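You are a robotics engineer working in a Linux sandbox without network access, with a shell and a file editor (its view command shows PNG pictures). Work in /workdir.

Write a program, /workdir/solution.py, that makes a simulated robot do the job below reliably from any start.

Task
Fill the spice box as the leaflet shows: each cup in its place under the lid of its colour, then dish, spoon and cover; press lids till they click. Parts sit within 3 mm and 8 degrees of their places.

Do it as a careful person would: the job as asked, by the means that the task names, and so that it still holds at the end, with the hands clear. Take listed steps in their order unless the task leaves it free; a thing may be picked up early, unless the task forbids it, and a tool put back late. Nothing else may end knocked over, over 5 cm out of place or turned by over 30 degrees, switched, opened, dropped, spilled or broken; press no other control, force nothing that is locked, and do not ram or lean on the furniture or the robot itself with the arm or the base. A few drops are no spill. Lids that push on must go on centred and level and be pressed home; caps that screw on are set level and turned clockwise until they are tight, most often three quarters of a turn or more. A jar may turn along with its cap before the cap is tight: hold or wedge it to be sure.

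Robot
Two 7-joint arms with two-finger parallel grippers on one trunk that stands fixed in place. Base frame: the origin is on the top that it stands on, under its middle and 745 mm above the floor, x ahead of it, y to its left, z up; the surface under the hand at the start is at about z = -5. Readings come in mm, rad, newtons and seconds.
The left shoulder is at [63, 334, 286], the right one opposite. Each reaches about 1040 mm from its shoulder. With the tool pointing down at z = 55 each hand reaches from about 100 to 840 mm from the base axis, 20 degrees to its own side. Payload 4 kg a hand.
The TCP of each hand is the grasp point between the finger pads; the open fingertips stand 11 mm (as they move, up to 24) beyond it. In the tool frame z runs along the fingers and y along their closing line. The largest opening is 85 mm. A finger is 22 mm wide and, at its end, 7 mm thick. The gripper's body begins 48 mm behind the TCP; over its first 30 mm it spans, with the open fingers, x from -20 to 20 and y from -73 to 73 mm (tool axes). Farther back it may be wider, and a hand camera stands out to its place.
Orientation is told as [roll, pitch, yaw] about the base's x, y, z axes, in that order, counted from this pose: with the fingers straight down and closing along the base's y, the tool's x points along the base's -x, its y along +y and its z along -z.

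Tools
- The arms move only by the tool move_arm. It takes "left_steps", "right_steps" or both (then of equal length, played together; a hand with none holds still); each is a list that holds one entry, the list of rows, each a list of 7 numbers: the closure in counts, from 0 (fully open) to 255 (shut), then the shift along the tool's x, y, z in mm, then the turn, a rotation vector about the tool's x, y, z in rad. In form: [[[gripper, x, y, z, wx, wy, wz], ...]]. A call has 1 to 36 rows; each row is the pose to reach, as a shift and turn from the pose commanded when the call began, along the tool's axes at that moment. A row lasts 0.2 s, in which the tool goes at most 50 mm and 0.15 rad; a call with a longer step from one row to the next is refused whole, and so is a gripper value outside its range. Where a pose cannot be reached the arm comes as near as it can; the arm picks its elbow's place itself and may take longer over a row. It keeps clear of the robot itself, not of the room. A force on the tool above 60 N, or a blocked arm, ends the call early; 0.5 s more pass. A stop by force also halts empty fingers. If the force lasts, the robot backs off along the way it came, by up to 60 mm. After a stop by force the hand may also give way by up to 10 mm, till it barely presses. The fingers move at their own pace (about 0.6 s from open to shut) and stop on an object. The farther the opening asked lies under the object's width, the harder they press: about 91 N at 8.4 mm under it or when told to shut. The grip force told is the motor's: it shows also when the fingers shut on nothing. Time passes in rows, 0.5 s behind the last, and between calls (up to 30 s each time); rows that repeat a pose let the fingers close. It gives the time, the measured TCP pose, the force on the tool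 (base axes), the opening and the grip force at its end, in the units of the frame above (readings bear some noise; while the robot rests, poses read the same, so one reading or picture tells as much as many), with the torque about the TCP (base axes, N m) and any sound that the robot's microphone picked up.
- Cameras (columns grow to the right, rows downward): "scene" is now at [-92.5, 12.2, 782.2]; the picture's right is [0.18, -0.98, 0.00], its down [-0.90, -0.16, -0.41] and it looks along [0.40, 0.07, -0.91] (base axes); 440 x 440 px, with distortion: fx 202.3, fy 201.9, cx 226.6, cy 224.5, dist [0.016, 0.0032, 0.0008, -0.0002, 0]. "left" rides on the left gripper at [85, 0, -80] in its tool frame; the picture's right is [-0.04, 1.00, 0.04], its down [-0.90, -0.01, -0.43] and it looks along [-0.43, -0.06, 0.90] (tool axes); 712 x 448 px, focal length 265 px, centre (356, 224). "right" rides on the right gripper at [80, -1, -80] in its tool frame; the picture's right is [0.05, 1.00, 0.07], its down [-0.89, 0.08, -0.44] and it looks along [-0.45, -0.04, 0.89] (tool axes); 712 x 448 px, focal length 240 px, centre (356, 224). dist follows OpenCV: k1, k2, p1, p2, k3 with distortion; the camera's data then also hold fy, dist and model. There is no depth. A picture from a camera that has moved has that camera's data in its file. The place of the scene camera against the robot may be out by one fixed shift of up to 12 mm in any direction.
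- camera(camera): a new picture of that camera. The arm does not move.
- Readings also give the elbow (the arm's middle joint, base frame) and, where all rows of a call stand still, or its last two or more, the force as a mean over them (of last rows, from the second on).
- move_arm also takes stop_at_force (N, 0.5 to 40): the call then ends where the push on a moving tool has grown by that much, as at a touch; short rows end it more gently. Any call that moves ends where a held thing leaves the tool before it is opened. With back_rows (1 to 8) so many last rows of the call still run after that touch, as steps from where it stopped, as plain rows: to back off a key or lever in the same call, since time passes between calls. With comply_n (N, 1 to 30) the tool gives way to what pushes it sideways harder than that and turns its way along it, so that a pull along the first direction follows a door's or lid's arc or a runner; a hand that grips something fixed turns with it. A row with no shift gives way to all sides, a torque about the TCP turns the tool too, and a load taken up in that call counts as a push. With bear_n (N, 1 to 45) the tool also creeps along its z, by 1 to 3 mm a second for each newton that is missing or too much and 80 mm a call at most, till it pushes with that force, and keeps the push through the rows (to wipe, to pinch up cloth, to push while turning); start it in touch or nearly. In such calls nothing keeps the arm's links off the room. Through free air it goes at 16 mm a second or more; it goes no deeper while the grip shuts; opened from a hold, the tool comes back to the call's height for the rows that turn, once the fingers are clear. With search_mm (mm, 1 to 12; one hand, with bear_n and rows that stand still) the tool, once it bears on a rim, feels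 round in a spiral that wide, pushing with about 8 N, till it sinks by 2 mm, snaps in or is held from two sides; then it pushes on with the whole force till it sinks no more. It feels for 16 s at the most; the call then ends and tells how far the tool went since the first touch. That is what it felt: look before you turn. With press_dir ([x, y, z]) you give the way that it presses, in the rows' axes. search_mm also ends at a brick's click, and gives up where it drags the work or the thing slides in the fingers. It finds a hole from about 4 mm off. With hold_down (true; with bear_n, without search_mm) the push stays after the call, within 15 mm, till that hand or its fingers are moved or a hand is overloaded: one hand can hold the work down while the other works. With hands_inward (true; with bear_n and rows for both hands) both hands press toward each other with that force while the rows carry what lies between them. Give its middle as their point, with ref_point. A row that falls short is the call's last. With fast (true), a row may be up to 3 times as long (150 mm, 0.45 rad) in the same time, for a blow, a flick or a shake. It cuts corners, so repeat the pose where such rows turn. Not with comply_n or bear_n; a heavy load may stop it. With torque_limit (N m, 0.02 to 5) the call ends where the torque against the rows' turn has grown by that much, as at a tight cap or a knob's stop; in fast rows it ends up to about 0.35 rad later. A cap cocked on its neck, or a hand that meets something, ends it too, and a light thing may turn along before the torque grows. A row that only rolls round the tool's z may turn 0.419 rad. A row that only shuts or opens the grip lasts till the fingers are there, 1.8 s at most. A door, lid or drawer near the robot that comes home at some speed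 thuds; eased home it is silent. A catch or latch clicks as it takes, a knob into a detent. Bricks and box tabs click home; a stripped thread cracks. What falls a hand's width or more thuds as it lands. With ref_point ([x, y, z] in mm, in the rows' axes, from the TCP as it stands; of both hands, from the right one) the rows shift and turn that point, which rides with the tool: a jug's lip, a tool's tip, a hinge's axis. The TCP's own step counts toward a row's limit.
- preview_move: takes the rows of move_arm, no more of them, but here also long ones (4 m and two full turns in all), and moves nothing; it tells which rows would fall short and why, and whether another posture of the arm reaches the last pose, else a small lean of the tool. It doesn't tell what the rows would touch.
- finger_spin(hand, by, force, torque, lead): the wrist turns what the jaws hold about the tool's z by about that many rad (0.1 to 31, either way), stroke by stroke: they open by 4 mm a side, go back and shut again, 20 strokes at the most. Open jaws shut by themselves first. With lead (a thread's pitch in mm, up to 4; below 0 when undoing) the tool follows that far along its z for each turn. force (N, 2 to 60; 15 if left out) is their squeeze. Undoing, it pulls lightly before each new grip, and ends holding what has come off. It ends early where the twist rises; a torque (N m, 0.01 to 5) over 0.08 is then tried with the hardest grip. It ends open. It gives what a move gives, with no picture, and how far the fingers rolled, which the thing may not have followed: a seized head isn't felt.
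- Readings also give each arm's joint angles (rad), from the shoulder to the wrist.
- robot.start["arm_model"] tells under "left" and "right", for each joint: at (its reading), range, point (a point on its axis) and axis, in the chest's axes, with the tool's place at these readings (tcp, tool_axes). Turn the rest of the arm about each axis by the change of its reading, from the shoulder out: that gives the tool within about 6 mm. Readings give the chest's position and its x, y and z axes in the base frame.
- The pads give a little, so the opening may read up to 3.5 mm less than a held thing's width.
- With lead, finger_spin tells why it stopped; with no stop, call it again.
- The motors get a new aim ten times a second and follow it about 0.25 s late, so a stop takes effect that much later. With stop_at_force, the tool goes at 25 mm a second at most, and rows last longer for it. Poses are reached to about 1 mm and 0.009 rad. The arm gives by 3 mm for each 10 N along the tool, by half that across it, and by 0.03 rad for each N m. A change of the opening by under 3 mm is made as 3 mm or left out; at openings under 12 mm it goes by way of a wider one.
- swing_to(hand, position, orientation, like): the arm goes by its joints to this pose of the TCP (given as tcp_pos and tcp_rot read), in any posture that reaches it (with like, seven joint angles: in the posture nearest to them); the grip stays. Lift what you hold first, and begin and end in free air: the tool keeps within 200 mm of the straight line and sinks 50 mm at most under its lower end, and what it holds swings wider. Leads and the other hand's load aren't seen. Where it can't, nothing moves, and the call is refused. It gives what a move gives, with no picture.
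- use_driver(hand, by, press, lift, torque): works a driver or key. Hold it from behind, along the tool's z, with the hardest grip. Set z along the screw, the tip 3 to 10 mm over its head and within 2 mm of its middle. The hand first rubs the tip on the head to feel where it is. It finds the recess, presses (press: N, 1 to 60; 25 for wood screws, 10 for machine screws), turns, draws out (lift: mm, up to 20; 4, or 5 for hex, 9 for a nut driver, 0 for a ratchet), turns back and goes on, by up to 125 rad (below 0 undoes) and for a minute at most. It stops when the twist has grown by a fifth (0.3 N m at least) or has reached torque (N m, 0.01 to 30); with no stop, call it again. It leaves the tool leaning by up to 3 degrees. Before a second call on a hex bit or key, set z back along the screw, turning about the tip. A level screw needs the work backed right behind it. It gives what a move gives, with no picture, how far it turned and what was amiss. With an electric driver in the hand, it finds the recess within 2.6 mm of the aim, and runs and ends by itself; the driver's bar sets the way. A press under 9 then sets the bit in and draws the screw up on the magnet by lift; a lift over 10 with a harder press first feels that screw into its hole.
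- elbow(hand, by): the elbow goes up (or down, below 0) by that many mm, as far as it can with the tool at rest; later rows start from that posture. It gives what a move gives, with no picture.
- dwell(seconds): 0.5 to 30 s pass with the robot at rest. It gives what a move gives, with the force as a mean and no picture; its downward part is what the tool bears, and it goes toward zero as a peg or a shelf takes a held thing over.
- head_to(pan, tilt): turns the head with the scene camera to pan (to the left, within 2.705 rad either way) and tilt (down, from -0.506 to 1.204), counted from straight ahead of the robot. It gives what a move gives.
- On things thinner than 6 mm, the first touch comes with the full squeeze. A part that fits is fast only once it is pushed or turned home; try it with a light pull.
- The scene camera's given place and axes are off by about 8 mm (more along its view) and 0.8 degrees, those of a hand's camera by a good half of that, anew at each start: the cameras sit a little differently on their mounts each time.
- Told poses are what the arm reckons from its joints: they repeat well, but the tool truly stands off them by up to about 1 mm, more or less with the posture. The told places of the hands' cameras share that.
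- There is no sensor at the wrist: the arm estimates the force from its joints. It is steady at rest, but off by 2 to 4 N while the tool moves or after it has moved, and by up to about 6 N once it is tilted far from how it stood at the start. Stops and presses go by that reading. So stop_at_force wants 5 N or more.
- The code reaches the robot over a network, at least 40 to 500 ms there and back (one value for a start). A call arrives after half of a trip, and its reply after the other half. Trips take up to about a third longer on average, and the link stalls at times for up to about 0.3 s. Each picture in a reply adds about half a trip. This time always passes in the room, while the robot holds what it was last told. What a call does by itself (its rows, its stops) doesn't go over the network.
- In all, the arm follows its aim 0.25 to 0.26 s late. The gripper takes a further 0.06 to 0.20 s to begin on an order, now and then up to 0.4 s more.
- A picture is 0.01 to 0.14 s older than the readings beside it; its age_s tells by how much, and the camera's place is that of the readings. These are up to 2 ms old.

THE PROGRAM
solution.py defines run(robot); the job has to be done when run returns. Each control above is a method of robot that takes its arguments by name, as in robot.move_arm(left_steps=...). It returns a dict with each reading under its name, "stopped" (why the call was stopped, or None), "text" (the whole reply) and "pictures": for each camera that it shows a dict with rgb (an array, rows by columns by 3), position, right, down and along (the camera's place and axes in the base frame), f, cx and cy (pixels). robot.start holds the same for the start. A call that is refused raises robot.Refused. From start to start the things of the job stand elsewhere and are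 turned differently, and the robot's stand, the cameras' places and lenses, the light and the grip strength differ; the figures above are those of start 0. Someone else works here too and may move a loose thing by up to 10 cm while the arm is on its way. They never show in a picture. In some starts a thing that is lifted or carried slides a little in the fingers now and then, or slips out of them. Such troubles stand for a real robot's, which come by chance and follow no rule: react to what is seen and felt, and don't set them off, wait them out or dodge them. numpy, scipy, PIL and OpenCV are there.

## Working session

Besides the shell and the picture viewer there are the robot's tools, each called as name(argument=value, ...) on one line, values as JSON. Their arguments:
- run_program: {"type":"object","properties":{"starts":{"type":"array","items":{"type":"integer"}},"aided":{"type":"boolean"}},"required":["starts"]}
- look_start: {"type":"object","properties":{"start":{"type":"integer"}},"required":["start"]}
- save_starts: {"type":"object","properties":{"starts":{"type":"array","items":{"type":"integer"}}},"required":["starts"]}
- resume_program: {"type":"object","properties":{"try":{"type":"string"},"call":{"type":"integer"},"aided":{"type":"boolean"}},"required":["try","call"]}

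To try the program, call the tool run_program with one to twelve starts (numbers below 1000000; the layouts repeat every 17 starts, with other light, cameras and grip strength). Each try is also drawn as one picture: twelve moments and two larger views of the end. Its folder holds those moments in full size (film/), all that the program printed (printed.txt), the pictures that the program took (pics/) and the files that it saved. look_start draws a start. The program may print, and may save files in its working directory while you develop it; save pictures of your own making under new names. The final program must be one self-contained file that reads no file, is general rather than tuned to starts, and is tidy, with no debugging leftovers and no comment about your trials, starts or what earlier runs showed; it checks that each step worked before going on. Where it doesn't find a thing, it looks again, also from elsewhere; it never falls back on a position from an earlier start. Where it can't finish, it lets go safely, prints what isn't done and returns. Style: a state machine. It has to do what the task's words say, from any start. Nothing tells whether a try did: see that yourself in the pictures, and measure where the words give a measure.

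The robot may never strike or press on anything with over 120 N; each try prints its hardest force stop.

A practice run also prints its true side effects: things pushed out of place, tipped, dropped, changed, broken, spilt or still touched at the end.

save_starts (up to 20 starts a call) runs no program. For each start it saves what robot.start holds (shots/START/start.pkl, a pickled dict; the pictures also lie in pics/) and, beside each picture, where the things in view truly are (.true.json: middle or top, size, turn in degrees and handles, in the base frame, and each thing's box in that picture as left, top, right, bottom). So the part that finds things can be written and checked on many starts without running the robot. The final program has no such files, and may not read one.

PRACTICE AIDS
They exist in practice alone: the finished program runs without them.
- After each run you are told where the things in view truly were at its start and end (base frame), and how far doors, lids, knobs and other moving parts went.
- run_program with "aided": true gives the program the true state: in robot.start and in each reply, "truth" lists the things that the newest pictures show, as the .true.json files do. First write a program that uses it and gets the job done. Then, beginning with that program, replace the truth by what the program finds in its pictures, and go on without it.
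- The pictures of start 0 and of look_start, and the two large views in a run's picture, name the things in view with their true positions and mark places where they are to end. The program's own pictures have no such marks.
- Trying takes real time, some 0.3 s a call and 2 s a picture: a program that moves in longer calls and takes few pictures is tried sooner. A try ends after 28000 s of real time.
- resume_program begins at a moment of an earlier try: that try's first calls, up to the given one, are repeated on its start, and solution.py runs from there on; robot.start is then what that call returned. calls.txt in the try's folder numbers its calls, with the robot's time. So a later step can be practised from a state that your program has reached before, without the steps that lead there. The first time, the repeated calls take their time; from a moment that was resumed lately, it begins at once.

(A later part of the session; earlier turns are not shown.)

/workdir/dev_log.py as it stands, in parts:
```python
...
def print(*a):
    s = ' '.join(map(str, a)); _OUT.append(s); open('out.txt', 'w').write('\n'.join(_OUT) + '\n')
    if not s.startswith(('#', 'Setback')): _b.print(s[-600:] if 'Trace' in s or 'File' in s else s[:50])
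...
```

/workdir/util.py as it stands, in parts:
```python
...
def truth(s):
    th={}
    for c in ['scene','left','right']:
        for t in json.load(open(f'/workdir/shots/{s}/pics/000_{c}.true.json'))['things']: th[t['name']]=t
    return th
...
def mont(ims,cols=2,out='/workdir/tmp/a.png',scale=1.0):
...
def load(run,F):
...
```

```bash
cd /workdir && cat util.py | head -40; ls runs/040_start100005/; cat runs/040_start100005/pics/671_left.json; ls runs/040_start100005/film; ls runs | grep -v start; grep -n "^def \|^class \|^    def " solution.py | head -200
```

```text
import pickle,json,numpy as np,cv2
def truth(s):
    th={}
    for c in ['scene','left','right']:
        for t in json.load(open(f'/workdir/shots/{s}/pics/000_{c}.true.json'))['things']: th[t['name']]=t
    return th
def start(s): return pickle.load(open(f'/workdir/shots/{s}/start.pkl','rb'))
def mont(ims,cols=2,out='/workdir/tmp/a.png',scale=1.0):
    ims=[cv2.imread(i) if isinstance(i,str) else i for i in ims]
    h=max(i.shape[0] for i in ims); w=max(i.shape[1] for i in ims)
    rows=(len(ims)+cols-1)//cols
    M=np.zeros((rows*h,cols*w,3),np.uint8)
    for k,i in enumerate(ims):
        if i.ndim==2: i=np.dstack([i]*3)
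        M[k//cols*h:k//cols*h+i.shape[0],k%cols*w:k%cols*w+i.shape[1]]=i
    if scale!=1: M=cv2.resize(M,None,fx=scale,fy=scale,interpolation=cv2.INTER_CUBIC if scale>1 else cv2.INTER_AREA)
    cv2.imwrite(out,M)
np.set_printoptions(suppress=True,linewidth=200)
def log(run):
    L=pickle.load(open(f'/workdir/runs/{run}/log.pkl','rb'))
    for n,kw,r in L:
        for p in (r.get('pictures') or {}).values(): p['rgb']=cv2.imdecode(p['rgb'],-1)
    return L
RUNS=['013_start4','013_start6','013_start7','013_start14','013_start20','014_start0','014_start1','014_start5','014_start8','014_start13','014_start33']
def load(run,F):
    import types
    L=log(run); rig=F.Rig(types.SimpleNamespace(start=L[0][2])); T={}; views=[]; pads=[]
    for a in rig.arms:
        v=F.View(L[0][2]['pictures'][a.side],a.mount,a.pose); P=F.Pads(a.read('width')); F.seat_camera(P,v); pads.append((P,v))
    end=False
    for n,kw,r in L:
        if 'left_tcp_pos' in r: rig.readings=r
        for t in r.get('truth') or []: T[t['name']]=t
        end|=n=='head_to'
        for a in rig.arms:
            if a.side in (r.get('pictures') or {}) and not end: views.append(a.look(r['pictures'][a.side]))
    return L,rig,views,pads,T
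def short(n):
    w=n.split()
    if w[-1] in('cup','lid'): return w[0]+' '+w[-1]
calls.txt
film
film.png
pics
printed.txt
solution.py
{"position": [444.8, 14.5, 252.6], "right": [-0.7511, -0.6601, -0.012], "down": [-0.606, 0.6821, 0.4092], "along": [-0.262, 0.3147, -0.9124], "f": 238.1, "cx": 356.0, "cy": 224.0, "age_s": 0.046}00_0s.png
01_34s.png
02_76s.png
03_166s.png
04_235s.png
05_329s.png
06_461s.png
07_633s.png
08_823s.png
09_1019s.png
10_1195s.png
11_1329s.png
60:def unit(v):
65:def wrap(angle):
69:def heading(angle):
73:def bearing(v):
77:def elevation(v):
81:def flat_distance(a, b):
85:def turn(rotvec):
89:def turn_of(matrix):
93:def turn_between(a, b):
99:def pose(position=(0, 0, 0), rotation=None):
107:def inverse(matrix):
111:def apply(matrix, points):
115:def shifted(matrix, by):
119:def angle_between(a, b):
123:def tilt_of(matrix):
127:def levelled(matrix, height):
132:def pointing_down(camera_side, lean=0.0):
140:class Estimate:
143:    def __init__(self, values, spread):
149:class View:
152:    def __init__(self, picture, mount, tool=None):
169:    def pose(self):
174:    def eye(self):
178:    def grain(self):
181:    def project(self, points):
186:    def sees(self, points, owner=None):
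195:    def colours(self, points, owner=None):
200:    def hide_solid(self, points):
209:    def hide_rods(self, rods):
223:def sample(image, pixels, mode=cv2.INTER_LINEAR, border=cv2.BORDER_REPLICATE):
231:def grain(image):
239:def level_grid(frame, xs, ys, z=0.0):
245:class Edges:
248:    def __init__(self, shape, view, reach):
278:    def support(self):
283:def fit(pairs, reaches=(4, 3, 2, 1.4, 1, 1), shared=()):
314:def support(shape, views, least_share=0.3):
324:def circle(radius, z=0.0, count=48, sign=0, x=0.0):
330:def disc(radius, z):
334:def line(a, b, count, sign=0):
339:def rectangle(half_x, half_y, count, sign=0):
344:def faces(curve, eye):
349:def silhouette(curve, depth, eye):
354:def drum_outline(top, foot, eye):
362:class Board(Estimate):
365:    def __init__(self, x, y, facing, z=3.0, length=BOARD_SIZE[0]):
369:    def frame(self):
372:    def outline(self, view):
375:    def place(self, points, view=None):
378:    def inset(self, point):
383:class Leaflet(Estimate):
386:    def __init__(self, place, facing):
390:    def stand(self):
394:    def frame(self):
399:    def outline(self, view):
402:    def place(self, points, view=None):
406:class Pads(Estimate):
409:    def __init__(self, opening):
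420:    def outline(self, view):
423:    def place(self, points, view):
427:class Grip:
434:    def __init__(self, tips, axes, width, room, for_fitting=True, risk=0.0, sink=0.0, swivels=False, cant=0.0):
446:def tips_over(point, axes):
452:def knob_grips(radius, foot):
459:def turning_grips(radius, waist):
465:class Part(Estimate):
482:    def __init__(self, size, place=(0, 0, 0), yaw=0.0, colour=None):
488:    def name(self):
492:    def scale(self):
496:    def centre(self):
500:    def frame(self):
504:    def frame(self, matrix):
510:    def is_toppled(self):
514:    def nearest_rest(self):
517:    def at(self, frame):
523:    def end_over_end(self):
527:    def middle(self):
530:    def resting(self, point, axes):
535:    def place(self, points, view=None):
538:    def local(self, points):
541:    def outline(self, view):
544:    def curves(self, eye):
547:    def patches(self, eye):
551:    def solids(self):
554:    def beads(self):
558:class Tin(Part):
563:    def curves(self, eye):
569:class Dish(Part):
574:    def curves(self, eye):
578:    def grips(self):
582:class Cover(Part):
588:    def curves(self, eye):
592:    def grips(self):
596:class Cup(Part):
604:    def curves(self, eye):
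612:    def patches(self, eye):
619:    def mouth(self, eye):
625:    def grips(self):
639:class Lid(Part):
647:    def curves(self, eye):
658:    def patches(self, eye):
663:    def grips(self):
674:class Spoon(Part):
680:    def curves(self, eye):
688:    def solids(self):
693:    def grips(self):
704:class Hold(Estimate):
707:    def __init__(self, part, grip, slide=(0, 0, 0)):
712:    def frame(self):
719:    def has_slid(self):
722:    def as_grip(self):
727:    def outline(self, view):
730:    def place(self, points, view):
736:def find_board(view):
761:def best_fit(trials, views, reaches):
768:def refine_board(board, height, views):
777:def find_leaflet(board, views):
784:def seat_camera(pads, view):
802:def stencil(part, yaw, cell, shape):
814:def plan_grains(views, plan):
824:def sightings(part, fields, plan, count):
839:def best_views(part, views, count=4, least_share=0.55):
850:def agreement(part, view, shifts):
860:def tilted(tilts, count):
865:def best_shifts(guesses, views, reach, count):
873:def locate(part, views, reach=10.0):
882:def locate_fallen(part, views):
891:def colour_spots(colour, tones, views, whites, plan):
905:def refit_level(part, views):
921:def fit_hold(hold, view):
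935:def gauge_tin(board, size, views):
946:def tone_gaps(colours, tones):
959:def paper_white(leaflet, views):
966:def read_ring(leaflet, view, white):
981:def read_spoon(leaflet, view, white):
996:class Rod:
997:    def __init__(self, a, b, radius):
1000:    def distance(self, points):
1005:    def beads(self):
1010:class Drum:
1013:    def __init__(self, frame, radius, low, high, inner=None):
1017:    def distance(self, points):
1022:    def hides(self, points, eye):
1033:    def beads(self):
1038:class Box:
1039:    def __init__(self, frame, low, high):
1042:    def distance(self, points):
1047:def beads(points, radius):
1052:def carried(matrix, balls):
1056:def hidden(points, eye, drums):
1064:def clearance(balls, solids):
1072:def tip_reach(opening):
1077:def skin(faces, spacing):
1086:def prism(outline_yz, half_x, spacing=14):
1090:def block(xs, half_y, zs):
1095:def hand_pieces(opening, lens):
1114:class Setback(Exception):
1118:def paced(pose_at, step):
1127:def straight(a, b, step=ROW_STEP):
1132:def through(corners, step=ROW_STEP):
1136:class Arm:
1139:    def __init__(self, rig, side):
1154:    def read(self, name):
1158:    def pose(self):
1162:    def camera(self):
1167:    def winding(self):
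1172:    def twist(self):
1176:    def folded(self, azimuth):
1180:    def wrist(self, tool):
1183:    def elbow(self, tool):
1189:    def slack(self, tool):
1199:    def ease(self, tool):
1204:    def to_polar(self, tool):
1212:    def from_polar(self, polar):
1218:    def links(self, tool, elbow):
1222:    def rods(self, tool=None):
1228:    def hand_beads(self, opening):
1231:    def rows(self, path):
1242:    def can_follow(self, path):
1251:    def follow(self, path, **options):
1262:    def go(self, goal, step=ROW_STEP, **options):
1265:    def trim(self):
1270:    def set_opening(self, opening):
1275:    def straighten(self):
1287:    def look(self, picture=None):
1295:class Rig:
1298:    def __init__(self, robot):
1304:    def call(self, control, **arguments):
1309:    def heard_click(self):
1312:    def other(self, arm):
1315:    def picture(self, camera):
1318:    def look(self, picture=None):
1326:class Bench:
1329:    def __init__(self, board):
1342:    def tin(self):
1346:    def box_top(self):
1351:    def ceiling(self):
1355:    def ground(self):
1360:    def solids(self, skip=(), bounded=True):
1372:    def steps(self):
```

save_starts(starts=[100001,100002,100003,100004,100005,100006,100007,100008,100009,100010,100011,100012])

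```text
shots/100001: start.pkl, pics/000_scene.true.json, pics/000_right.true.json, pics/000_left.true.json
shots/100002: start.pkl, pics/000_scene.true.json, pics/000_right.true.json, pics/000_left.true.json
shots/100003: start.pkl, pics/000_scene.true.json, pics/000_right.true.json, pics/000_left.true.json
shots/100004: start.pkl, pics/000_scene.true.json, pics/000_right.true.json, pics/000_left.true.json
shots/100005: start.pkl, pics/000_scene.true.json, pics/000_right.true.json, pics/000_left.true.json
shots/100006: start.pkl, pics/000_scene.true.json, pics/000_right.true.json, pics/000_left.true.json
shots/100007: start.pkl, pics/000_scene.true.json, pics/000_right.true.json, pics/000_left.true.json
shots/100008: start.pkl, pics/000_scene.true.json, pics/000_right.true.json, pics/000_left.true.json
shots/100009: start.pkl, pics/000_scene.true.json, pics/000_right.true.json, pics/000_left.true.json
shots/100010: start.pkl, pics/000_scene.true.json, pics/000_right.true.json, pics/000_left.true.json
shots/100011: start.pkl, pics/000_scene.true.json, pics/000_right.true.json, pics/000_left.true.json
shots/100012: start.pkl, pics/000_scene.true.json, pics/000_right.true.json, pics/000_left.true.json
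```

```bash
cd /workdir && sed -n 1,58p solution.py; sed -n 380,404p solution.py; sed -n 556,700p solution.py; sed -n 955,994p solution.py
```

```text
"""Fills the spice box as its leaflet shows: cups, lids, dish, spoon, cover.

Lengths are in mm, angles in rad, poses are 4x4 matrices in the robot's base frame.
The parts' measures below are nominal; the set's true scale is measured on the tin.
"""
import contextlib
import copy
import functools
import itertools
from collections import Counter, namedtuple

import cv2
import numpy as np
from scipy import fft
from scipy.ndimage import maximum_filter
from scipy.optimize import linear_sum_assignment
from scipy.spatial.transform import Rotation

HANDS = ("left", "right")
COLOURS = ("yellow", "red", "green", "white", "blue", "orange", "black")
# Red, green and blue of each of these colours on each kind of surface, in percent of the leaflet's paper.
TONES = {
    "wall": ((49, 39, 10), (45, 16, 11), (18, 27, 12), (53, 50, 43), (21, 23, 30), (50, 28, 11), (19, 16, 13)),
    "spice": ((84, 61, 18), (58, 23, 19), (66, 59, 42), (78, 72, 55), (30, 25, 24), (61, 53, 39), (20, 19, 17)),
    "lid": ((98, 83, 25), (70, 20, 17), (29, 53, 31), (101, 102, 104), (24, 38, 70), (95, 51, 22), (26, 26, 26)),
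    "print": ((86, 72, 28), (63, 25, 24), (30, 43, 28), (89, 87, 84), (26, 32, 51), (80, 44, 25), (32, 27, 26)),
}
SATURATIONS = (0.8, 1.0, 1.2, 1.45)
UP = np.array([0.0, 0.0, 1.0])
FAR = 3000.0

BOARD_SIZE, BOARD_THICK = (820.0, 301.0), 8.0
LEAFLET_SIZE, LEAFLET_SLOPE = (420.0, 297.0), 1.045
# Where the leaflet draws the lids and the spoon, the ring's radius there, and how the drawings foreshorten depth.
DRAWN_LIDS, DRAWN_SPOON, DRAWN_RING, DRAWN_SQUASH = (151.0, 73.0), (-57.0, -19.0), 18.3, 0.83
PAD_THICK = 6.5
FULL_OPENING = 85.0
TOOL_AT_ZERO = np.diag([-1.0, 1.0, -1.0])
MOST_ROWS, ROW_STEP, ROW_TURN = 36, 44.0, 0.125
CARRY_STEP = 36.0
HOME_HEIGHT = 330.0
HOVER = 60.0
TOUCH_FORCE, PRESS_FORCE = 6.0, 42.0
PLACE_LIMIT, TURN_LIMIT, NUDGE_LIMIT = 2.5, np.radians(7), 1.3
MOST_SETBACKS, MOST_TRIES, MOST_NUDGES = 14, 5, 2
LEAST_HOLD_SUPPORT = 0.2
PLAIN_COST = 9.0

# In the board's frame (x toward the leaflet, y to the left): how far ahead, left and right the arms may go;
# the spots that the hands look at and the region that they show; the same for a part that has rolled away.
WORK_ZONE = (350, 670, 900)
SURVEY_SPOTS = ((80, 380), (-200, 360), (-210, 110), (-210, -130), (-190, -370), (120, -360))
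SURVEY_REGION = ((-420, 340), (-600, 600))
OUTER_SPOTS = ((240, 380), (220, 540), (-20, 560), (-300, 560), (240, -400), (220, -720), (-50, -640), (-330, -600))
OUTER_REGION = ((-450, 400), (-1000, 700))


# ---------------------------------------------------------------- geometry
        return float(np.min(self.values[4:] / 2 - np.abs(apply(inverse(self.frame), point)[:2])))


class Leaflet(Estimate):
    """The leaning sheet: x, y, z of the middle of its lower edge, the bearing of its back, and its slope."""

    def __init__(self, place, facing):
        super().__init__([*place, facing, LEAFLET_SLOPE], [30, 30, 2, 0.08, 0.02])

    @property
    def stand(self):
        return pose(self.values[:3], turn(UP * self.values[3]))

    @property
    def frame(self):
        """x runs to the reader's right and y up the sheet, from its middle."""
        return (self.stand @ pose(rotation=turn(-UP * np.pi / 2) @ turn([self.values[4], 0, 0]))
                @ pose((0, LEAFLET_SIZE[1] / 2, 0)))

    def outline(self, view):
        return rectangle(LEAFLET_SIZE[0] / 2, LEAFLET_SIZE[1] / 2, 30)

    def place(self, points, view=None):
        return apply(self.frame, points)



class Tin(Part):
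    RADIUS, FOOT, INNER, FLOOR, RING = 81.0, 70.0, 78.7, 66.7, 52.0
    SPREAD = (10, 10, 5, 0, 0, 0)
    DRUMS = ((RADIUS, -FOOT, 0, INNER), (RADIUS, -FOOT, -FLOOR))

    def curves(self, eye):
        floor = circle(self.INNER + 0.4, -self.FLOOR, 40)
        at_rim = floor[:, :2] + (eye[:2] - floor[:, :2]) * self.FLOOR / (eye[2] + self.FLOOR)
        return [circle(self.RADIUS, 0, 90), circle(self.INNER, 0, 90), floor[np.hypot(*at_rim.T) < self.INNER - 4]]


class Dish(Part):
    RADIUS, FOOT, INNER, FLOOR, POST, FLANGE, DIP = 81.0, 17.0, 74.8, 13.0, 6.0, 2.0, 15.0
    DRUMS = ((RADIUS, -FOOT, 0, INNER), (INNER, -FOOT, -FLOOR), (POST, -FLOOR, 0))
    LEAST_SUPPORT = 0.36

    def curves(self, eye):
        return [silhouette(circle(self.RADIUS, 0, 90), self.FLANGE, eye), circle(self.INNER, 0, 90),
                circle(self.POST - 0.5, 0, 12)]

    def grips(self):
        return knob_grips(self.POST * self.scale, -self.FLOOR * self.scale)


class Cover(Part):
    RADIUS, FOOT, TOP, KNOB, DISC, DIP = 85.0, 13.0, 16.0, 12.0, 3.0, 10.0
    DRUMS = ((RADIUS, -FOOT, 0), (KNOB, 0, TOP))
    LEAST_SUPPORT = 0.4
    CLICKS = True

    def curves(self, eye):
        knob = circle(self.KNOB - 0.5, self.TOP, 30, -1)
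        return [circle(self.RADIUS - 0.4, -2, 120), silhouette(knob, self.TOP, eye)]

    def grips(self):
        return knob_grips(self.KNOB * self.scale, 0)


class Cup(Part):
    RADIUS, FOOT, INNER, BAND, SPICE, DIP = 25.0, 34.0, 22.5, 3.0, 8.0, 34.0
    DRUMS = ((RADIUS, -FOOT, 0),)
    RESTS = (0.0, np.pi / 2, np.pi)
    FALLS, TILTS = (0.55, 1.1, np.pi / 2, 2.1, 2.6, 2.95), (0.3, 0.6, np.pi / 2)
    LEAST_SUPPORT = 0.35
    COLOURS = COLOURS

    def curves(self, eye):
        foot = circle(self.RADIUS - 1.3, -self.FOOT, 40)
        if self.is_toppled or elevation(eye) < 0.3:
            band = circle(self.RADIUS, -self.BAND, 40)
            return (drum_outline(circle(self.RADIUS, 0, 40), foot, eye) + [band[faces(band, eye)]]
                    + [circle(self.INNER, 0, 40)] * int(elevation(eye) > 0.45))
        return [circle(self.RADIUS, 0, 40, 1), circle(self.INNER, 0, 40, -1), foot[faces(foot, eye * [0.4, 0.4, 1])]]

    def patches(self, eye):
        wall = np.concatenate([circle(self.RADIUS - 0.5, z, 36) for z in (-10, -16, -22, -28)])
        wall = wall[faces(wall, eye * [0.3, 0.3, 1])]
        if self.is_toppled:
            return {"lid": disc(18, -self.FOOT) if tilt_of(self.axes) > 2.3 else wall}
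        return {"wall": wall, "spice": disc(12, -4)}

    def mouth(self, eye):
        """What the eye sees of the steel rim and of the spice, by kind of surface."""
        band = circle(self.RADIUS - 0.3, -self.BAND / 2)
        flank = [("steel", band[faces(band, eye * [0.35, 0.35, 1])])] * (abs(elevation(eye)) < 0.9)
        return flank + [("steel", circle(self.INNER + 1.1, -0.4)), ("spice", circle(12))] * (elevation(eye) > 0.3)

    def grips(self):
        """Pinches of the wall, which need little room, and grips across the cup, which hold it better."""
        inside, outside = np.sqrt((self.INNER * self.scale) ** 2 - 11 ** 2), self.RADIUS * self.scale
        if self.is_toppled:
            waist = -self.FOOT / 2 * self.scale
            by_ends = [Grip(UP * waist, axes, -2 * waist, 12, False, 1) for axes in FACE_TO_FACE]
            return turning_grips(outside, waist) + by_ends
        tips = np.array([0, (inside + outside) / 2, 1.3 - self.SPICE * self.scale])
        return ([Grip(tips, pointing_down(side), outside - inside, 9, risk=7) for side in (0, np.pi)]
                + [Grip(-UP * 14, pointing_down(0), 2 * outside, 11)]
                + [Grip(np.array([8 * np.tan(lean), 0, -18]), pointing_down(0, lean), 2 * outside, 11, False,
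                        8 * abs(lean)) for lean in (0.2, -0.2, 0.4, -0.4, 0.55, -0.55, 0.8, -0.8)])


class Lid(Part):
    RADIUS, FOOT, TOP, KNOB, PLUG, DISC, DIP = 25.0, 8.0, 12.0, 7.5, 20.5, 3.0, 5.0
    DRUMS = ((RADIUS, -FOOT, 0), (KNOB, 0, TOP))
    RESTS = (0.0, 2.55, np.pi)
    FALLS, TILTS = (0.55, 1.0, np.pi / 2, 2.1, 2.55, 3.0), (0.8, 1.0, 1.2, 1.35, 2.42)
    COLOURS = COLOURS
    CLICKS = True

    def curves(self, eye):
        if elevation(eye) > 0.45:
            return [silhouette(circle(self.RADIUS, -1.3, 56), 1.2, eye), circle(self.KNOB - 0.7, self.TOP, 20)]
        side, waist = np.sign(eye[2]), -self.DISC / 2
        rest = np.concatenate([circle(self.PLUG, -self.FOOT, 20),
                               *drum_outline(circle(self.KNOB, self.TOP, 12), circle(self.KNOB, 0, 12), eye)])
        share = (waist - rest[:, 2:3]) / (eye[2] - rest[:, 2:3])
        crossing = np.linalg.norm(rest[:, :2] + share * (eye[:2] - rest[:, :2]), axis=1)
        return [silhouette(circle(self.RADIUS, waist + side, 48), 2 * side, eye),
                rest[(share[:, 0] < 0) | (crossing > self.RADIUS)]]

    def patches(self, eye):
        if elevation(eye) > 0.45:
            return {"lid": np.concatenate([circle(radius, 0, 24) for radius in (13, 17, 21)])}
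        return {"lid": disc(16, -5)}

    def grips(self):
        """Grips of the knob; if it is toppled, grips across it, and pinches of its raised edge for tight spots."""
        if self.is_toppled:
            edge = np.array([self.KNOB + 4, 0, -self.FOOT / 2]) * self.scale
            cant = np.clip(tilt_of(self.frame) - np.pi / 2, -0.45, 0.45)
            pinches = [Grip(edge, turn(UP * swing) @ axes, self.FOOT * self.scale, 20, False, 6 + abs(swing), cant=cant)
                       for axes in FACE_TO_FACE for swing in (0, 0.13, -0.13, 0.35, -0.35, 0.7, -0.7)]
            return turning_grips(self.RADIUS * self.scale, -self.DISC) + pinches
        return knob_grips(self.KNOB * self.scale, 0)


class Spoon(Part):
    """Its frame lies in the middle of the ring's top, with x toward the bowl."""
    RADIUS, FOOT, TOP, HOLE, BOWL, LENGTH, HANDLE, DIP = 11.5, 4.0, 6.0, 7.2, 13.4, 56.3, 4.0, 13.0
    SPREAD = (10, 10, 5, 0.15, 0.15, 0.3)
    ROUND = False

    def curves(self, eye):
        ring, bowl = circle(self.RADIUS, 0, 28), circle(self.BOWL, self.TOP - 2, 32, x=self.LENGTH)
        start, end, edge = self.RADIUS + 1, self.LENGTH - self.BOWL - 1, self.HANDLE - 0.3
        flat = np.concatenate([ring[ring[:, 0] < 9], circle(self.HOLE, 0, 20) * [1, 1, 1, -1, -1, -1, 1],
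                               line((start, -edge, 0), (end, -edge, 0), 12),
                               line((end, edge, 0), (start, edge, 0), 12)])
        return [silhouette(flat, self.FOOT - 0.7, eye), silhouette(bowl[bowl[:, 0] > end + 3], 2, eye)]

    def solids(self):
        pieces = np.array([(self.LENGTH, self.BOWL, -self.FOOT, self.TOP), (0, self.RADIUS, -self.FOOT, 0)]
                          + [(x, self.HANDLE + 1, -self.FOOT, 0) for x in (15, 23, 31, 39)]) * self.scale
        return [Drum(self.frame @ pose((x, 0, 0)), *drum) for x, *drum in pieces]

    def grips(self):
        """Grips across the handle; and, for getting it away from a tall neighbour, slanted ones and across the bowl."""
        handle, bowl = np.array([(27, 0, 0.8 - self.FOOT), (self.LENGTH, 0, 0.5)]) * self.scale
        narrow, wide = 2 * self.HANDLE * self.scale, 2 * self.BOWL * self.scale
        along = [(abs(lean), pointing_down(side, lean)) for lean in (0, 0.4, -0.4, 0.75, -0.75) for side in (np.pi, 0)]
        around = [(lean, pointing_down(side, lean)) for lean in (0, 0.4, 0.75) for side in np.arange(12) * np.pi / 6]
        return ([Grip(tips_over(handle, axes), axes, narrow, 11, not lean, 16 * lean, sink=5) for lean, axes in along]
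                + [Grip(tips_over(bowl, axes), axes, wide, 11, False, 1 + 12 * lean, sink=2, swivels=True)
        gaps.append(np.linalg.norm(gap, axis=-1) + 0.15 * abs(np.log(saturation)))
    return np.min(gaps, axis=0)


def paper_white(leaflet, views):
    """The colour of the leaflet's paper in these views, or None if they don't show it."""
    grid = level_grid(leaflet.frame, np.arange(-200, 200, 10), np.arange(-140, 140, 10))
    whites = [np.percentile(seen, 75, axis=0) for seen in (view.colours(grid) for view in views) if len(seen) > 150]
    return np.median(whites, axis=0) if whites else None


def read_ring(leaflet, view, white):
    """From the drawing of the lids, if it is clear: each colour's bearing from the reader's right (None: middle)."""
    patch = np.concatenate([circle(radius, 0, 16)[:, :3] for radius in (5, 7)])
    inks, best = np.divide(TONES["print"], 100), (0.27, {})
    for dx, dy, phase in itertools.product(np.arange(-8, 9), np.arange(-8, 9), np.radians(np.arange(0, 60, 1.5))):
        bearings = [None, *(phase + np.arange(6) * np.pi / 3)]
        places = np.array([UP * 0, *map(heading, bearings[1:])]) * DRAWN_RING
        points = (places[:, None] + patch) * [1, DRAWN_SQUASH, 0] + [DRAWN_LIDS[0] + dx, DRAWN_LIDS[1] + dy, 0]
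        gaps = tone_gaps(sample(view.smooth, view.project(leaflet.place(points))) / white, inks).mean(axis=1)
        slots, colours = linear_sum_assignment(gaps)
        if gaps[slots, colours].mean() < best[0]:
            best = (gaps[slots, colours].mean(), {COLOURS[c]: bearings[slot] for slot, c in zip(slots, colours)})
    return best[1]


def read_spoon(leaflet, view, white):
    """From the drawing of the spoon, if it is clear: its bearing from the reader's right."""
    sheet = level_grid(pose((*DRAWN_SPOON, 0)), np.arange(-42, 42, 0.5), np.arange(-32, 30, 0.5))
    pixels, shown = view.sees(leaflet.place(sheet))
    red, green, blue = np.log(sample(view.smooth, pixels) / white + 0.04).transpose(2, 0, 1)
    brass = sheet[shown & (green - blue > 0.2) & (red - green < 1.2 * (green - blue))][:, :2] / [1, DRAWN_SQUASH]
    if len(brass) < 200:
        return {}
    axis = np.linalg.eigh(np.cov(brass.T))[1][:, 1]
    along = brass @ axis
    return {"spoon": bearing(axis * np.sign(np.median(along) - np.percentile(along, [2, 98]).mean()))}


# ---------------------------------------------------------------- solids, to keep clear of things
```

```bash
cd /workdir && cmp solution.py tmp/good_039.py && echo same; python3 -c "
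from util import truth
for k,v in truth(100005).items(): print(k, {a:b for a,b in v.items() if a not in ('name','box')})
" | cut -c1-260
```

```text
same
spice tin {'centre': [394.0, 73.0, 35.0], 'size': [152.0, 152.0, 66.0], 'yaw': -74.0, 'tilt': 0, 'foot_top_z': [3.0, 68.0]}
yellow turmeric cup {'centre': [330.0, 432.0, 18.0], 'size': [47.0, 47.0, 32.0], 'yaw': 101.0, 'tilt': 0, 'foot_top_z': [3.0, 34.0]}
red chilli cup {'centre': [250.0, 246.0, 18.0], 'size': [47.0, 47.0, 32.0], 'yaw': -16.0, 'tilt': 0, 'foot_top_z': [3.0, 34.0]}
green coriander cup {'centre': [137.0, 237.0, 11.0], 'size': [47.0, 47.0, 32.0], 'yaw': -83.0, 'tilt': 0, 'foot_top_z': [-5.0, 27.0]}
white ginger cup {'centre': [250.0, 150.0, 18.0], 'size': [47.0, 47.0, 32.0], 'yaw': 25.0, 'tilt': 0, 'foot_top_z': [3.0, 34.0]}
blue mustard cup {'centre': [475.0, 415.0, 18.0], 'size': [47.0, 47.0, 32.0], 'yaw': -96.0, 'tilt': 0, 'foot_top_z': [3.0, 34.0]}
black pepper cup {'centre': [504.0, 494.0, 15.0], 'size': [47.0, 47.0, 32.0], 'yaw': 122.0, 'tilt': 12, 'foot_top_z': [-7.0, 37.0]}
inner dish {'centre': [394.0, 275.0, 11.0], 'size': [152.0, 152.0, 16.0], 'yaw': -157.0, 'tilt': 0, 'foot_top_z': [3.0, 18.0]}
brass spice spoon {'centre': [251.0, 67.0, 7.0], 'size': [76.0, 25.0, 10.0], 'yaw': 83.0, 'tilt': 0, 'foot_top_z': [3.0, 12.0]}
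yellow cup lid {'centre': [228.0, -84.0, 12.0], 'size': [47.0, 46.0, 19.0], 'yaw': 52.0, 'tilt': 0, 'foot_top_z': [3.0, 21.0]}
red cup lid {'centre': [523.0, -241.0, 5.0], 'size': [47.0, 46.0, 19.0], 'yaw': -162.0, 'tilt': 0, 'foot_top_z': [-5.0, 14.0]}
green cup lid {'centre': [279.0, -260.0, 12.0], 'size': [47.0, 46.0, 19.0], 'yaw': -171.0, 'tilt': 0, 'foot_top_z': [3.0, 21.0]}
white cup lid {'centre': [104.0, -124.0, 5.0], 'size': [47.0, 46.0, 19.0], 'yaw': -170.0, 'tilt': 0, 'foot_top_z': [-5.0, 14.0]}
blue cup lid {'centre': [356.0, -355.0, 10.0], 'size': [47.0, 46.0, 19.0], 'yaw': -37.0, 'tilt': 17, 'foot_top_z': [-9.0, 28.0]}
orange cup lid {'centre': [136.0, -51.0, 5.0], 'size': [47.0, 46.0, 19.0], 'yaw': 162.0, 'tilt': 0, 'foot_top_z': [-5.0, 14.0]}
black cup lid {'centre': [239.0, -162.0, 12.0], 'size': [47.0, 46.0, 19.0], 'yaw': -121.0, 'tilt': 0, 'foot_top_z': [3.0, 21.0]}
```

```bash
cd /workdir && cat > t40.py <<'EOF'
import sys,glob,json,numpy as np,cv2
from util import mont,truth
def plan(f,P,R=100,n=150):
    c=json.load(open(f[:-4]+'.json'))
    a=np.linspace(R,-R,n); X,Y=np.meshgrid(a,a,indexing='ij')
    d=np.dstack([P[0]+X,P[1]+Y,np.full_like(X,P[2])])-c['position']; z=d@c['along']
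    if z.min()<20: return None
    u,v=c['cx']+c['f']*(d@c['right'])/z,c['cy']+c['f']*(d@c['down'])/z
    if not(30<u[n//2,n//2]<680 and 30<v[n//2,n//2]<330): return None
    if np.linalg.norm(d[n//2,n//2])>420: return None
    im=cv2.remap(cv2.imread(f),u.astype('f4'),v.astype('f4'),cv2.INTER_CUBIC)
    cv2.putText(im,f.split('/')[-1].split('_')[0],(2,12),0,0.4,(0,255,255),1); return im
ims=[]
for s in map(int,sys.argv[2:]):
    t=truth(s)['spice tin']; P=[*t['centre'][:2],t['foot_top_z'][1]-18]
    fs=sorted((f for f in glob.glob(f'runs/040_start{s}/pics/*.png') if 'scene' not in f),key=lambda f:int(f.split('/')[-1].split('_')[0]))
    row=[i for i in (plan(f,P) for f in fs[-45:]) if i is not None][-20:]
    row=[np.zeros((150,150,3),np.uint8)]*(20-len(row))+row
    row[0]=row[0].copy(); cv2.putText(row[0],str(s),(2,145),0,0.5,(255,255,255),1); ims+=row
mont(ims,10,out=sys.argv[1])
EOF
python3 t40.py tmp/end_a.png 100001 100002 100003 100004 && python3 t40.py tmp/end_b.png 100005 100006 100007 100008 && python3 t40.py tmp/end_c.png 100009 100010 100011 100012
```

```text
(no output)
```

View /workdir/tmp/end_a.png

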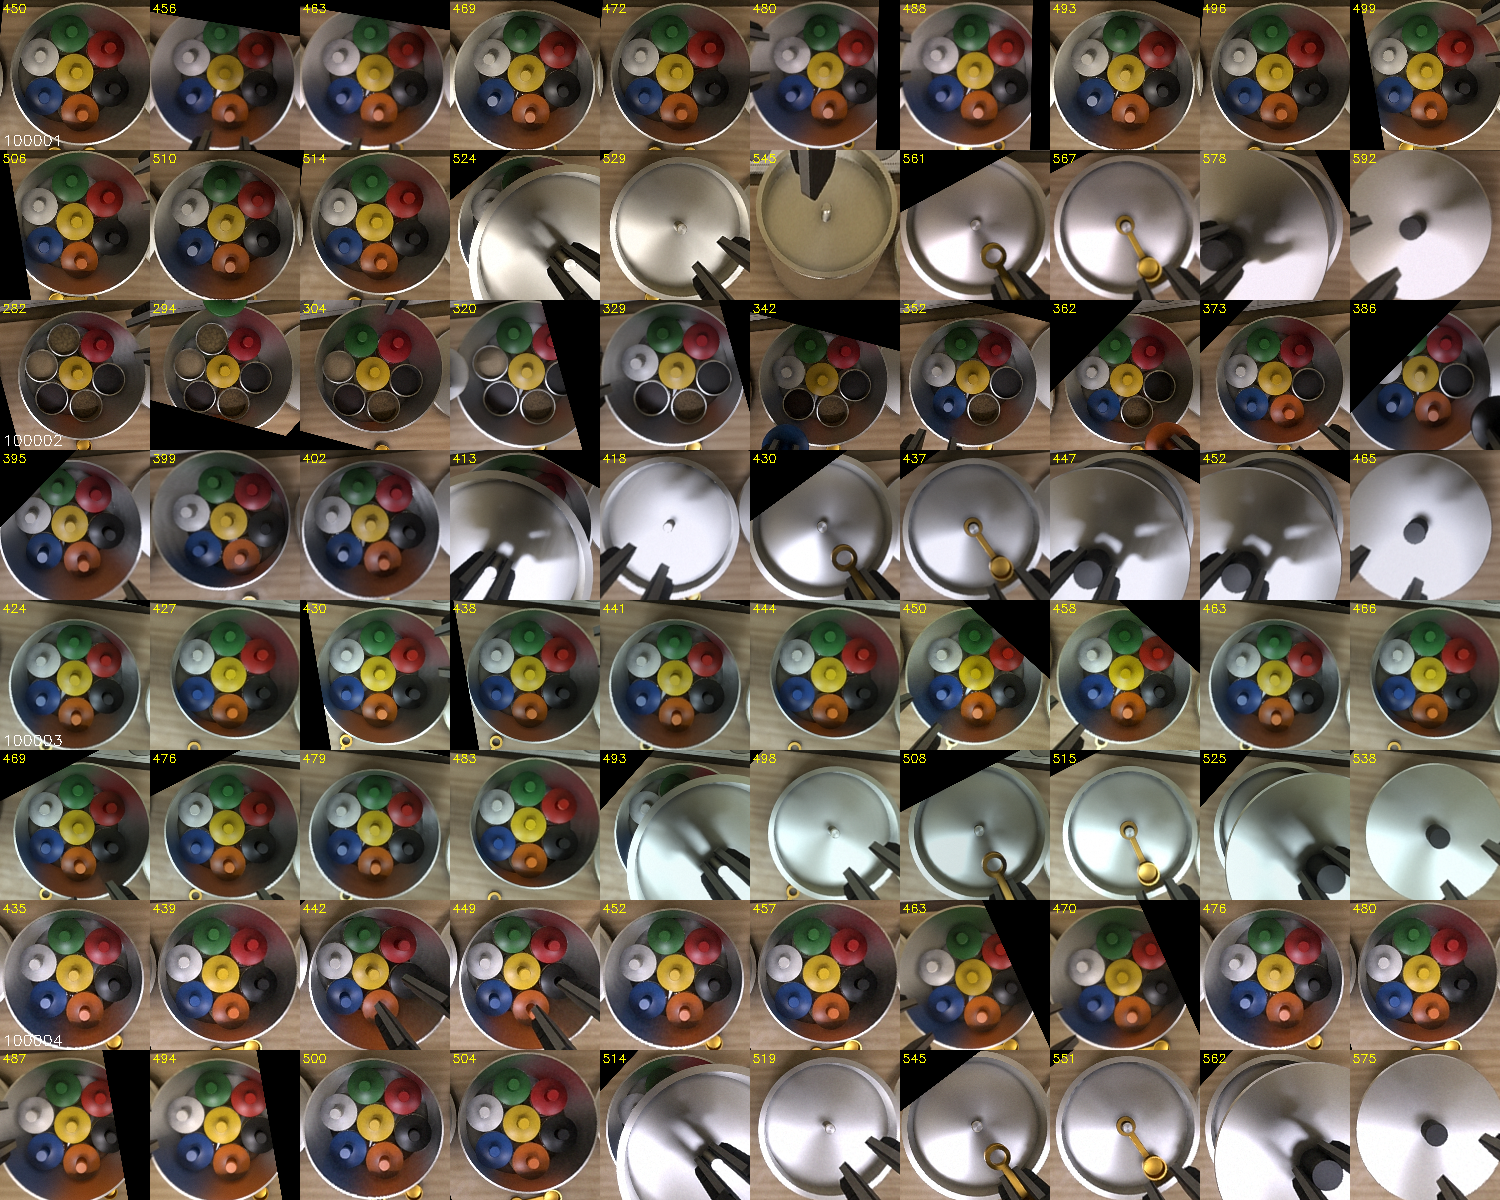

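View /workdir/tmp/end_b.png

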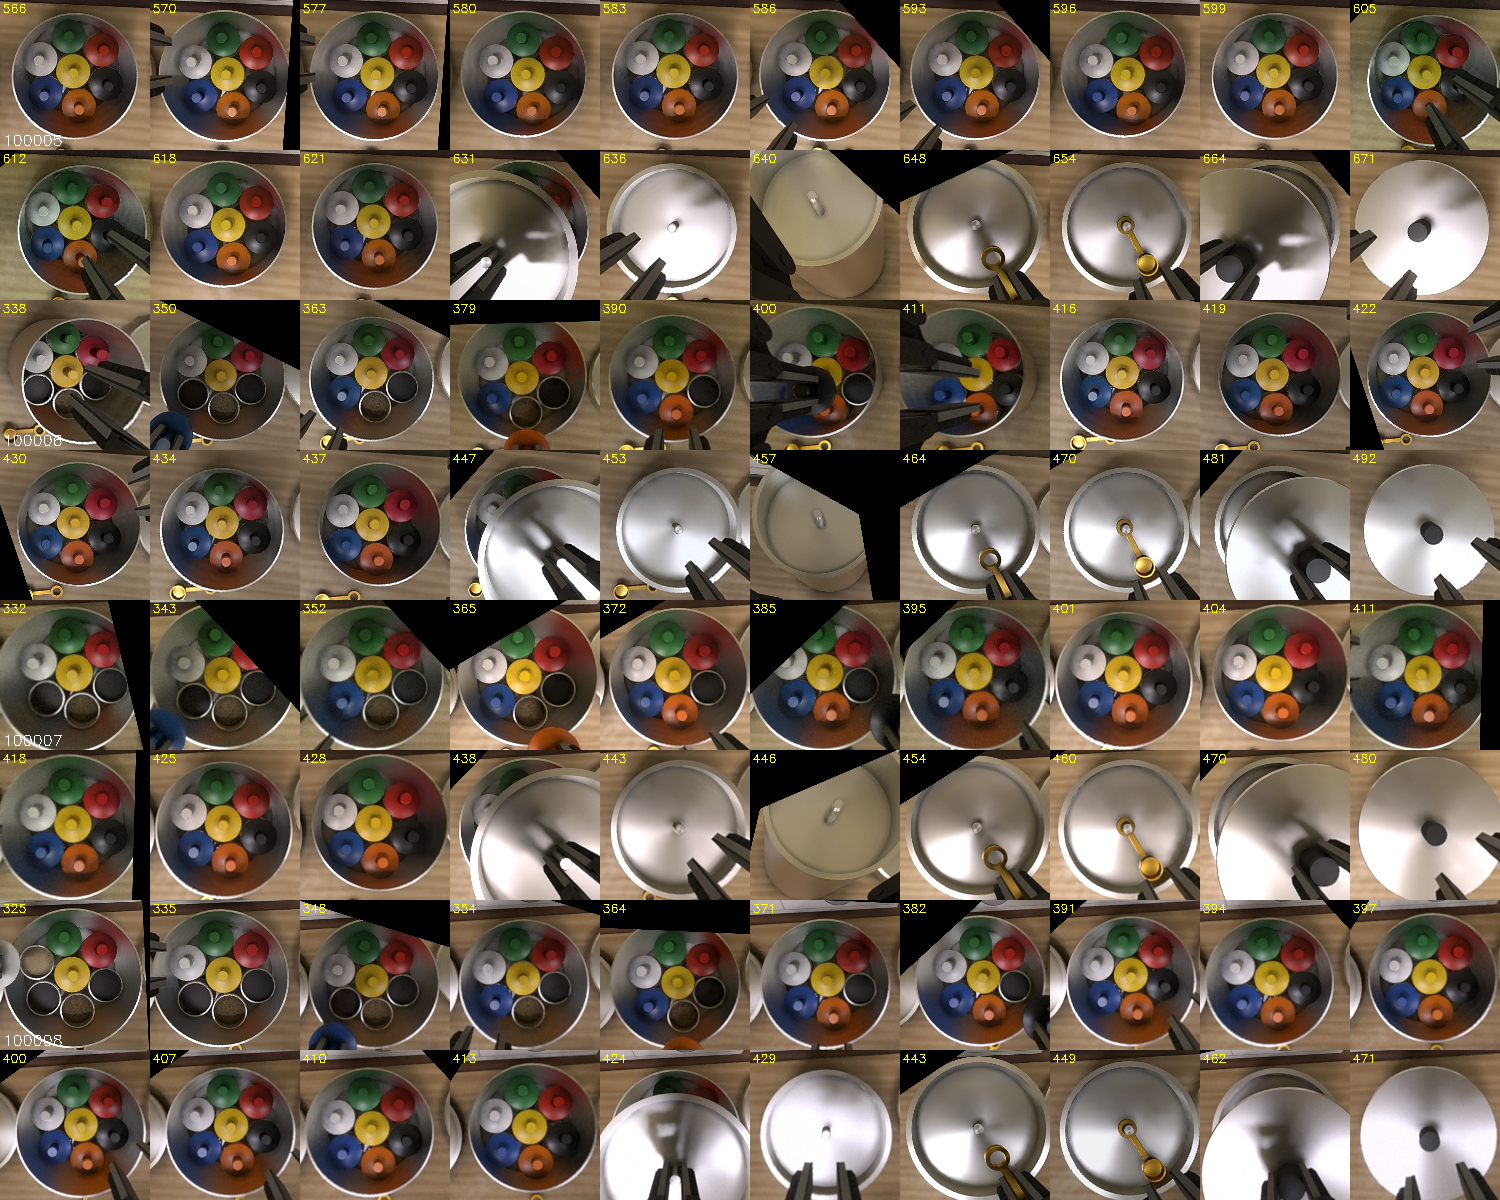

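View /workdir/tmp/end_c.png

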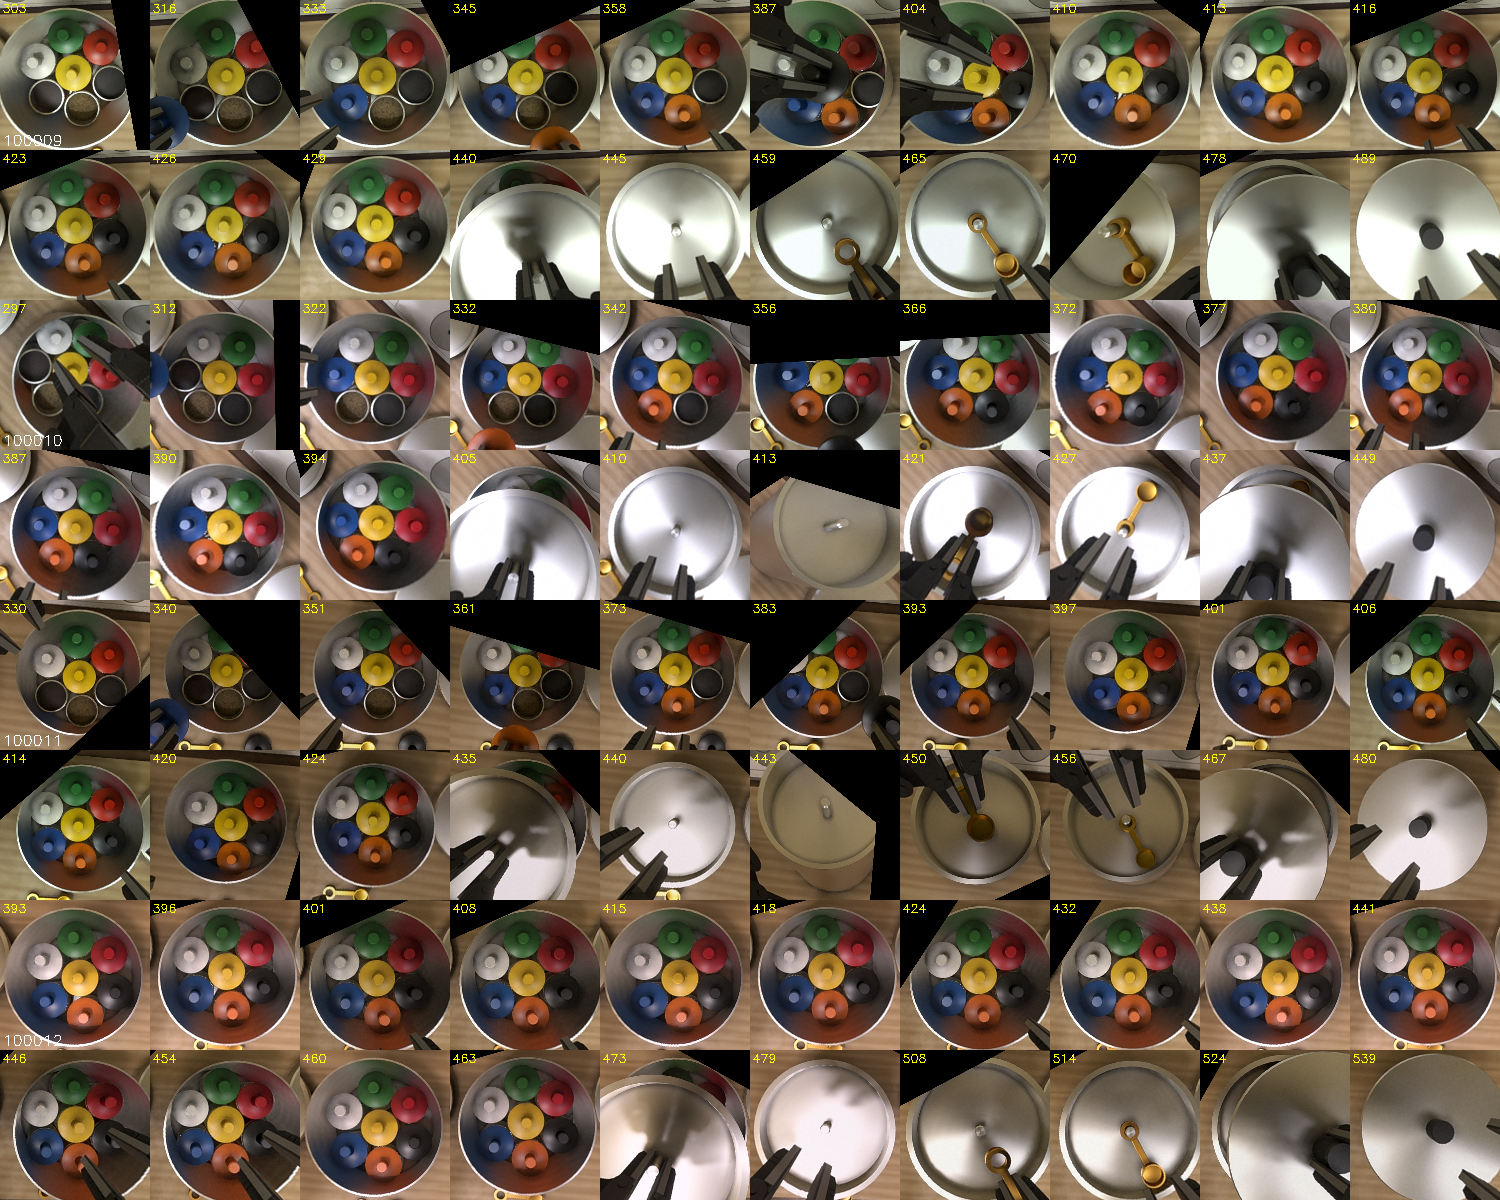

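```bash
cd /workdir && grep -n "read_spoon\|read_ring\|\"spoon\"\|bearings\b" solution.py; ls runs/040_start100010/pics | grep png | head -30
```

```text
966:def read_ring(leaflet, view, white):
971:        bearings = [None, *(phase + np.arange(6) * np.pi / 3)]
972:        places = np.array([UP * 0, *map(heading, bearings[1:])]) * DRAWN_RING
977:            best = (gaps[slots, colours].mean(), {COLOURS[c]: bearings[slot] for slot, c in zip(slots, colours)})
981:def read_spoon(leaflet, view, white):
991:    return {"spoon": bearing(axis * np.sign(np.median(along) - np.percentile(along, [2, 98]).mean()))}
1334:        self.bearings = {}
1374:        ring = sorted((c for c in COLOURS if self.bearings.get(c) is not None), key=self.bearings.get)
1377:                ["dish"], ["spoon"], ["cover"]]
1388:        angle = self.bearings[colour]
1397:        return pose(self.parts[below].centre + UP * rise * part.scale, turn(UP * self.bearings.get(part.name, 0.0)))
1580:        self.bearings = {name: None if way is None else way + angle for name, way in self.bearings.items()}
1592:        turns = [wrap(bearing(top.centre - self.tin.centre) - self.bearings[top.colour])
1593:                 for top in self.cup_tops() if self.bearings[top.colour] is not None]
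2033:        self.bench.bearings = self.study(DRAWN_LIDS, read_ring) | self.study(DRAWN_SPOON, read_spoon)
2091:        if not bench.bearings:
000_left.png
000_right.png
000_scene.png
001_scene.png
009_left.png
012_left.png
016_left.png
019_left.png
023_left.png
027_left.png
032_left.png
041_right.png
045_right.png
048_right.png
052_right.png
060_left.png
069_left.png
075_left.png
079_left.png
087_left.png
093_left.png
097_left.png
104_left.png
107_left.png
111_left.png
119_left.png
124_left.png
128_left.png
137_left.png
143_left.png
```

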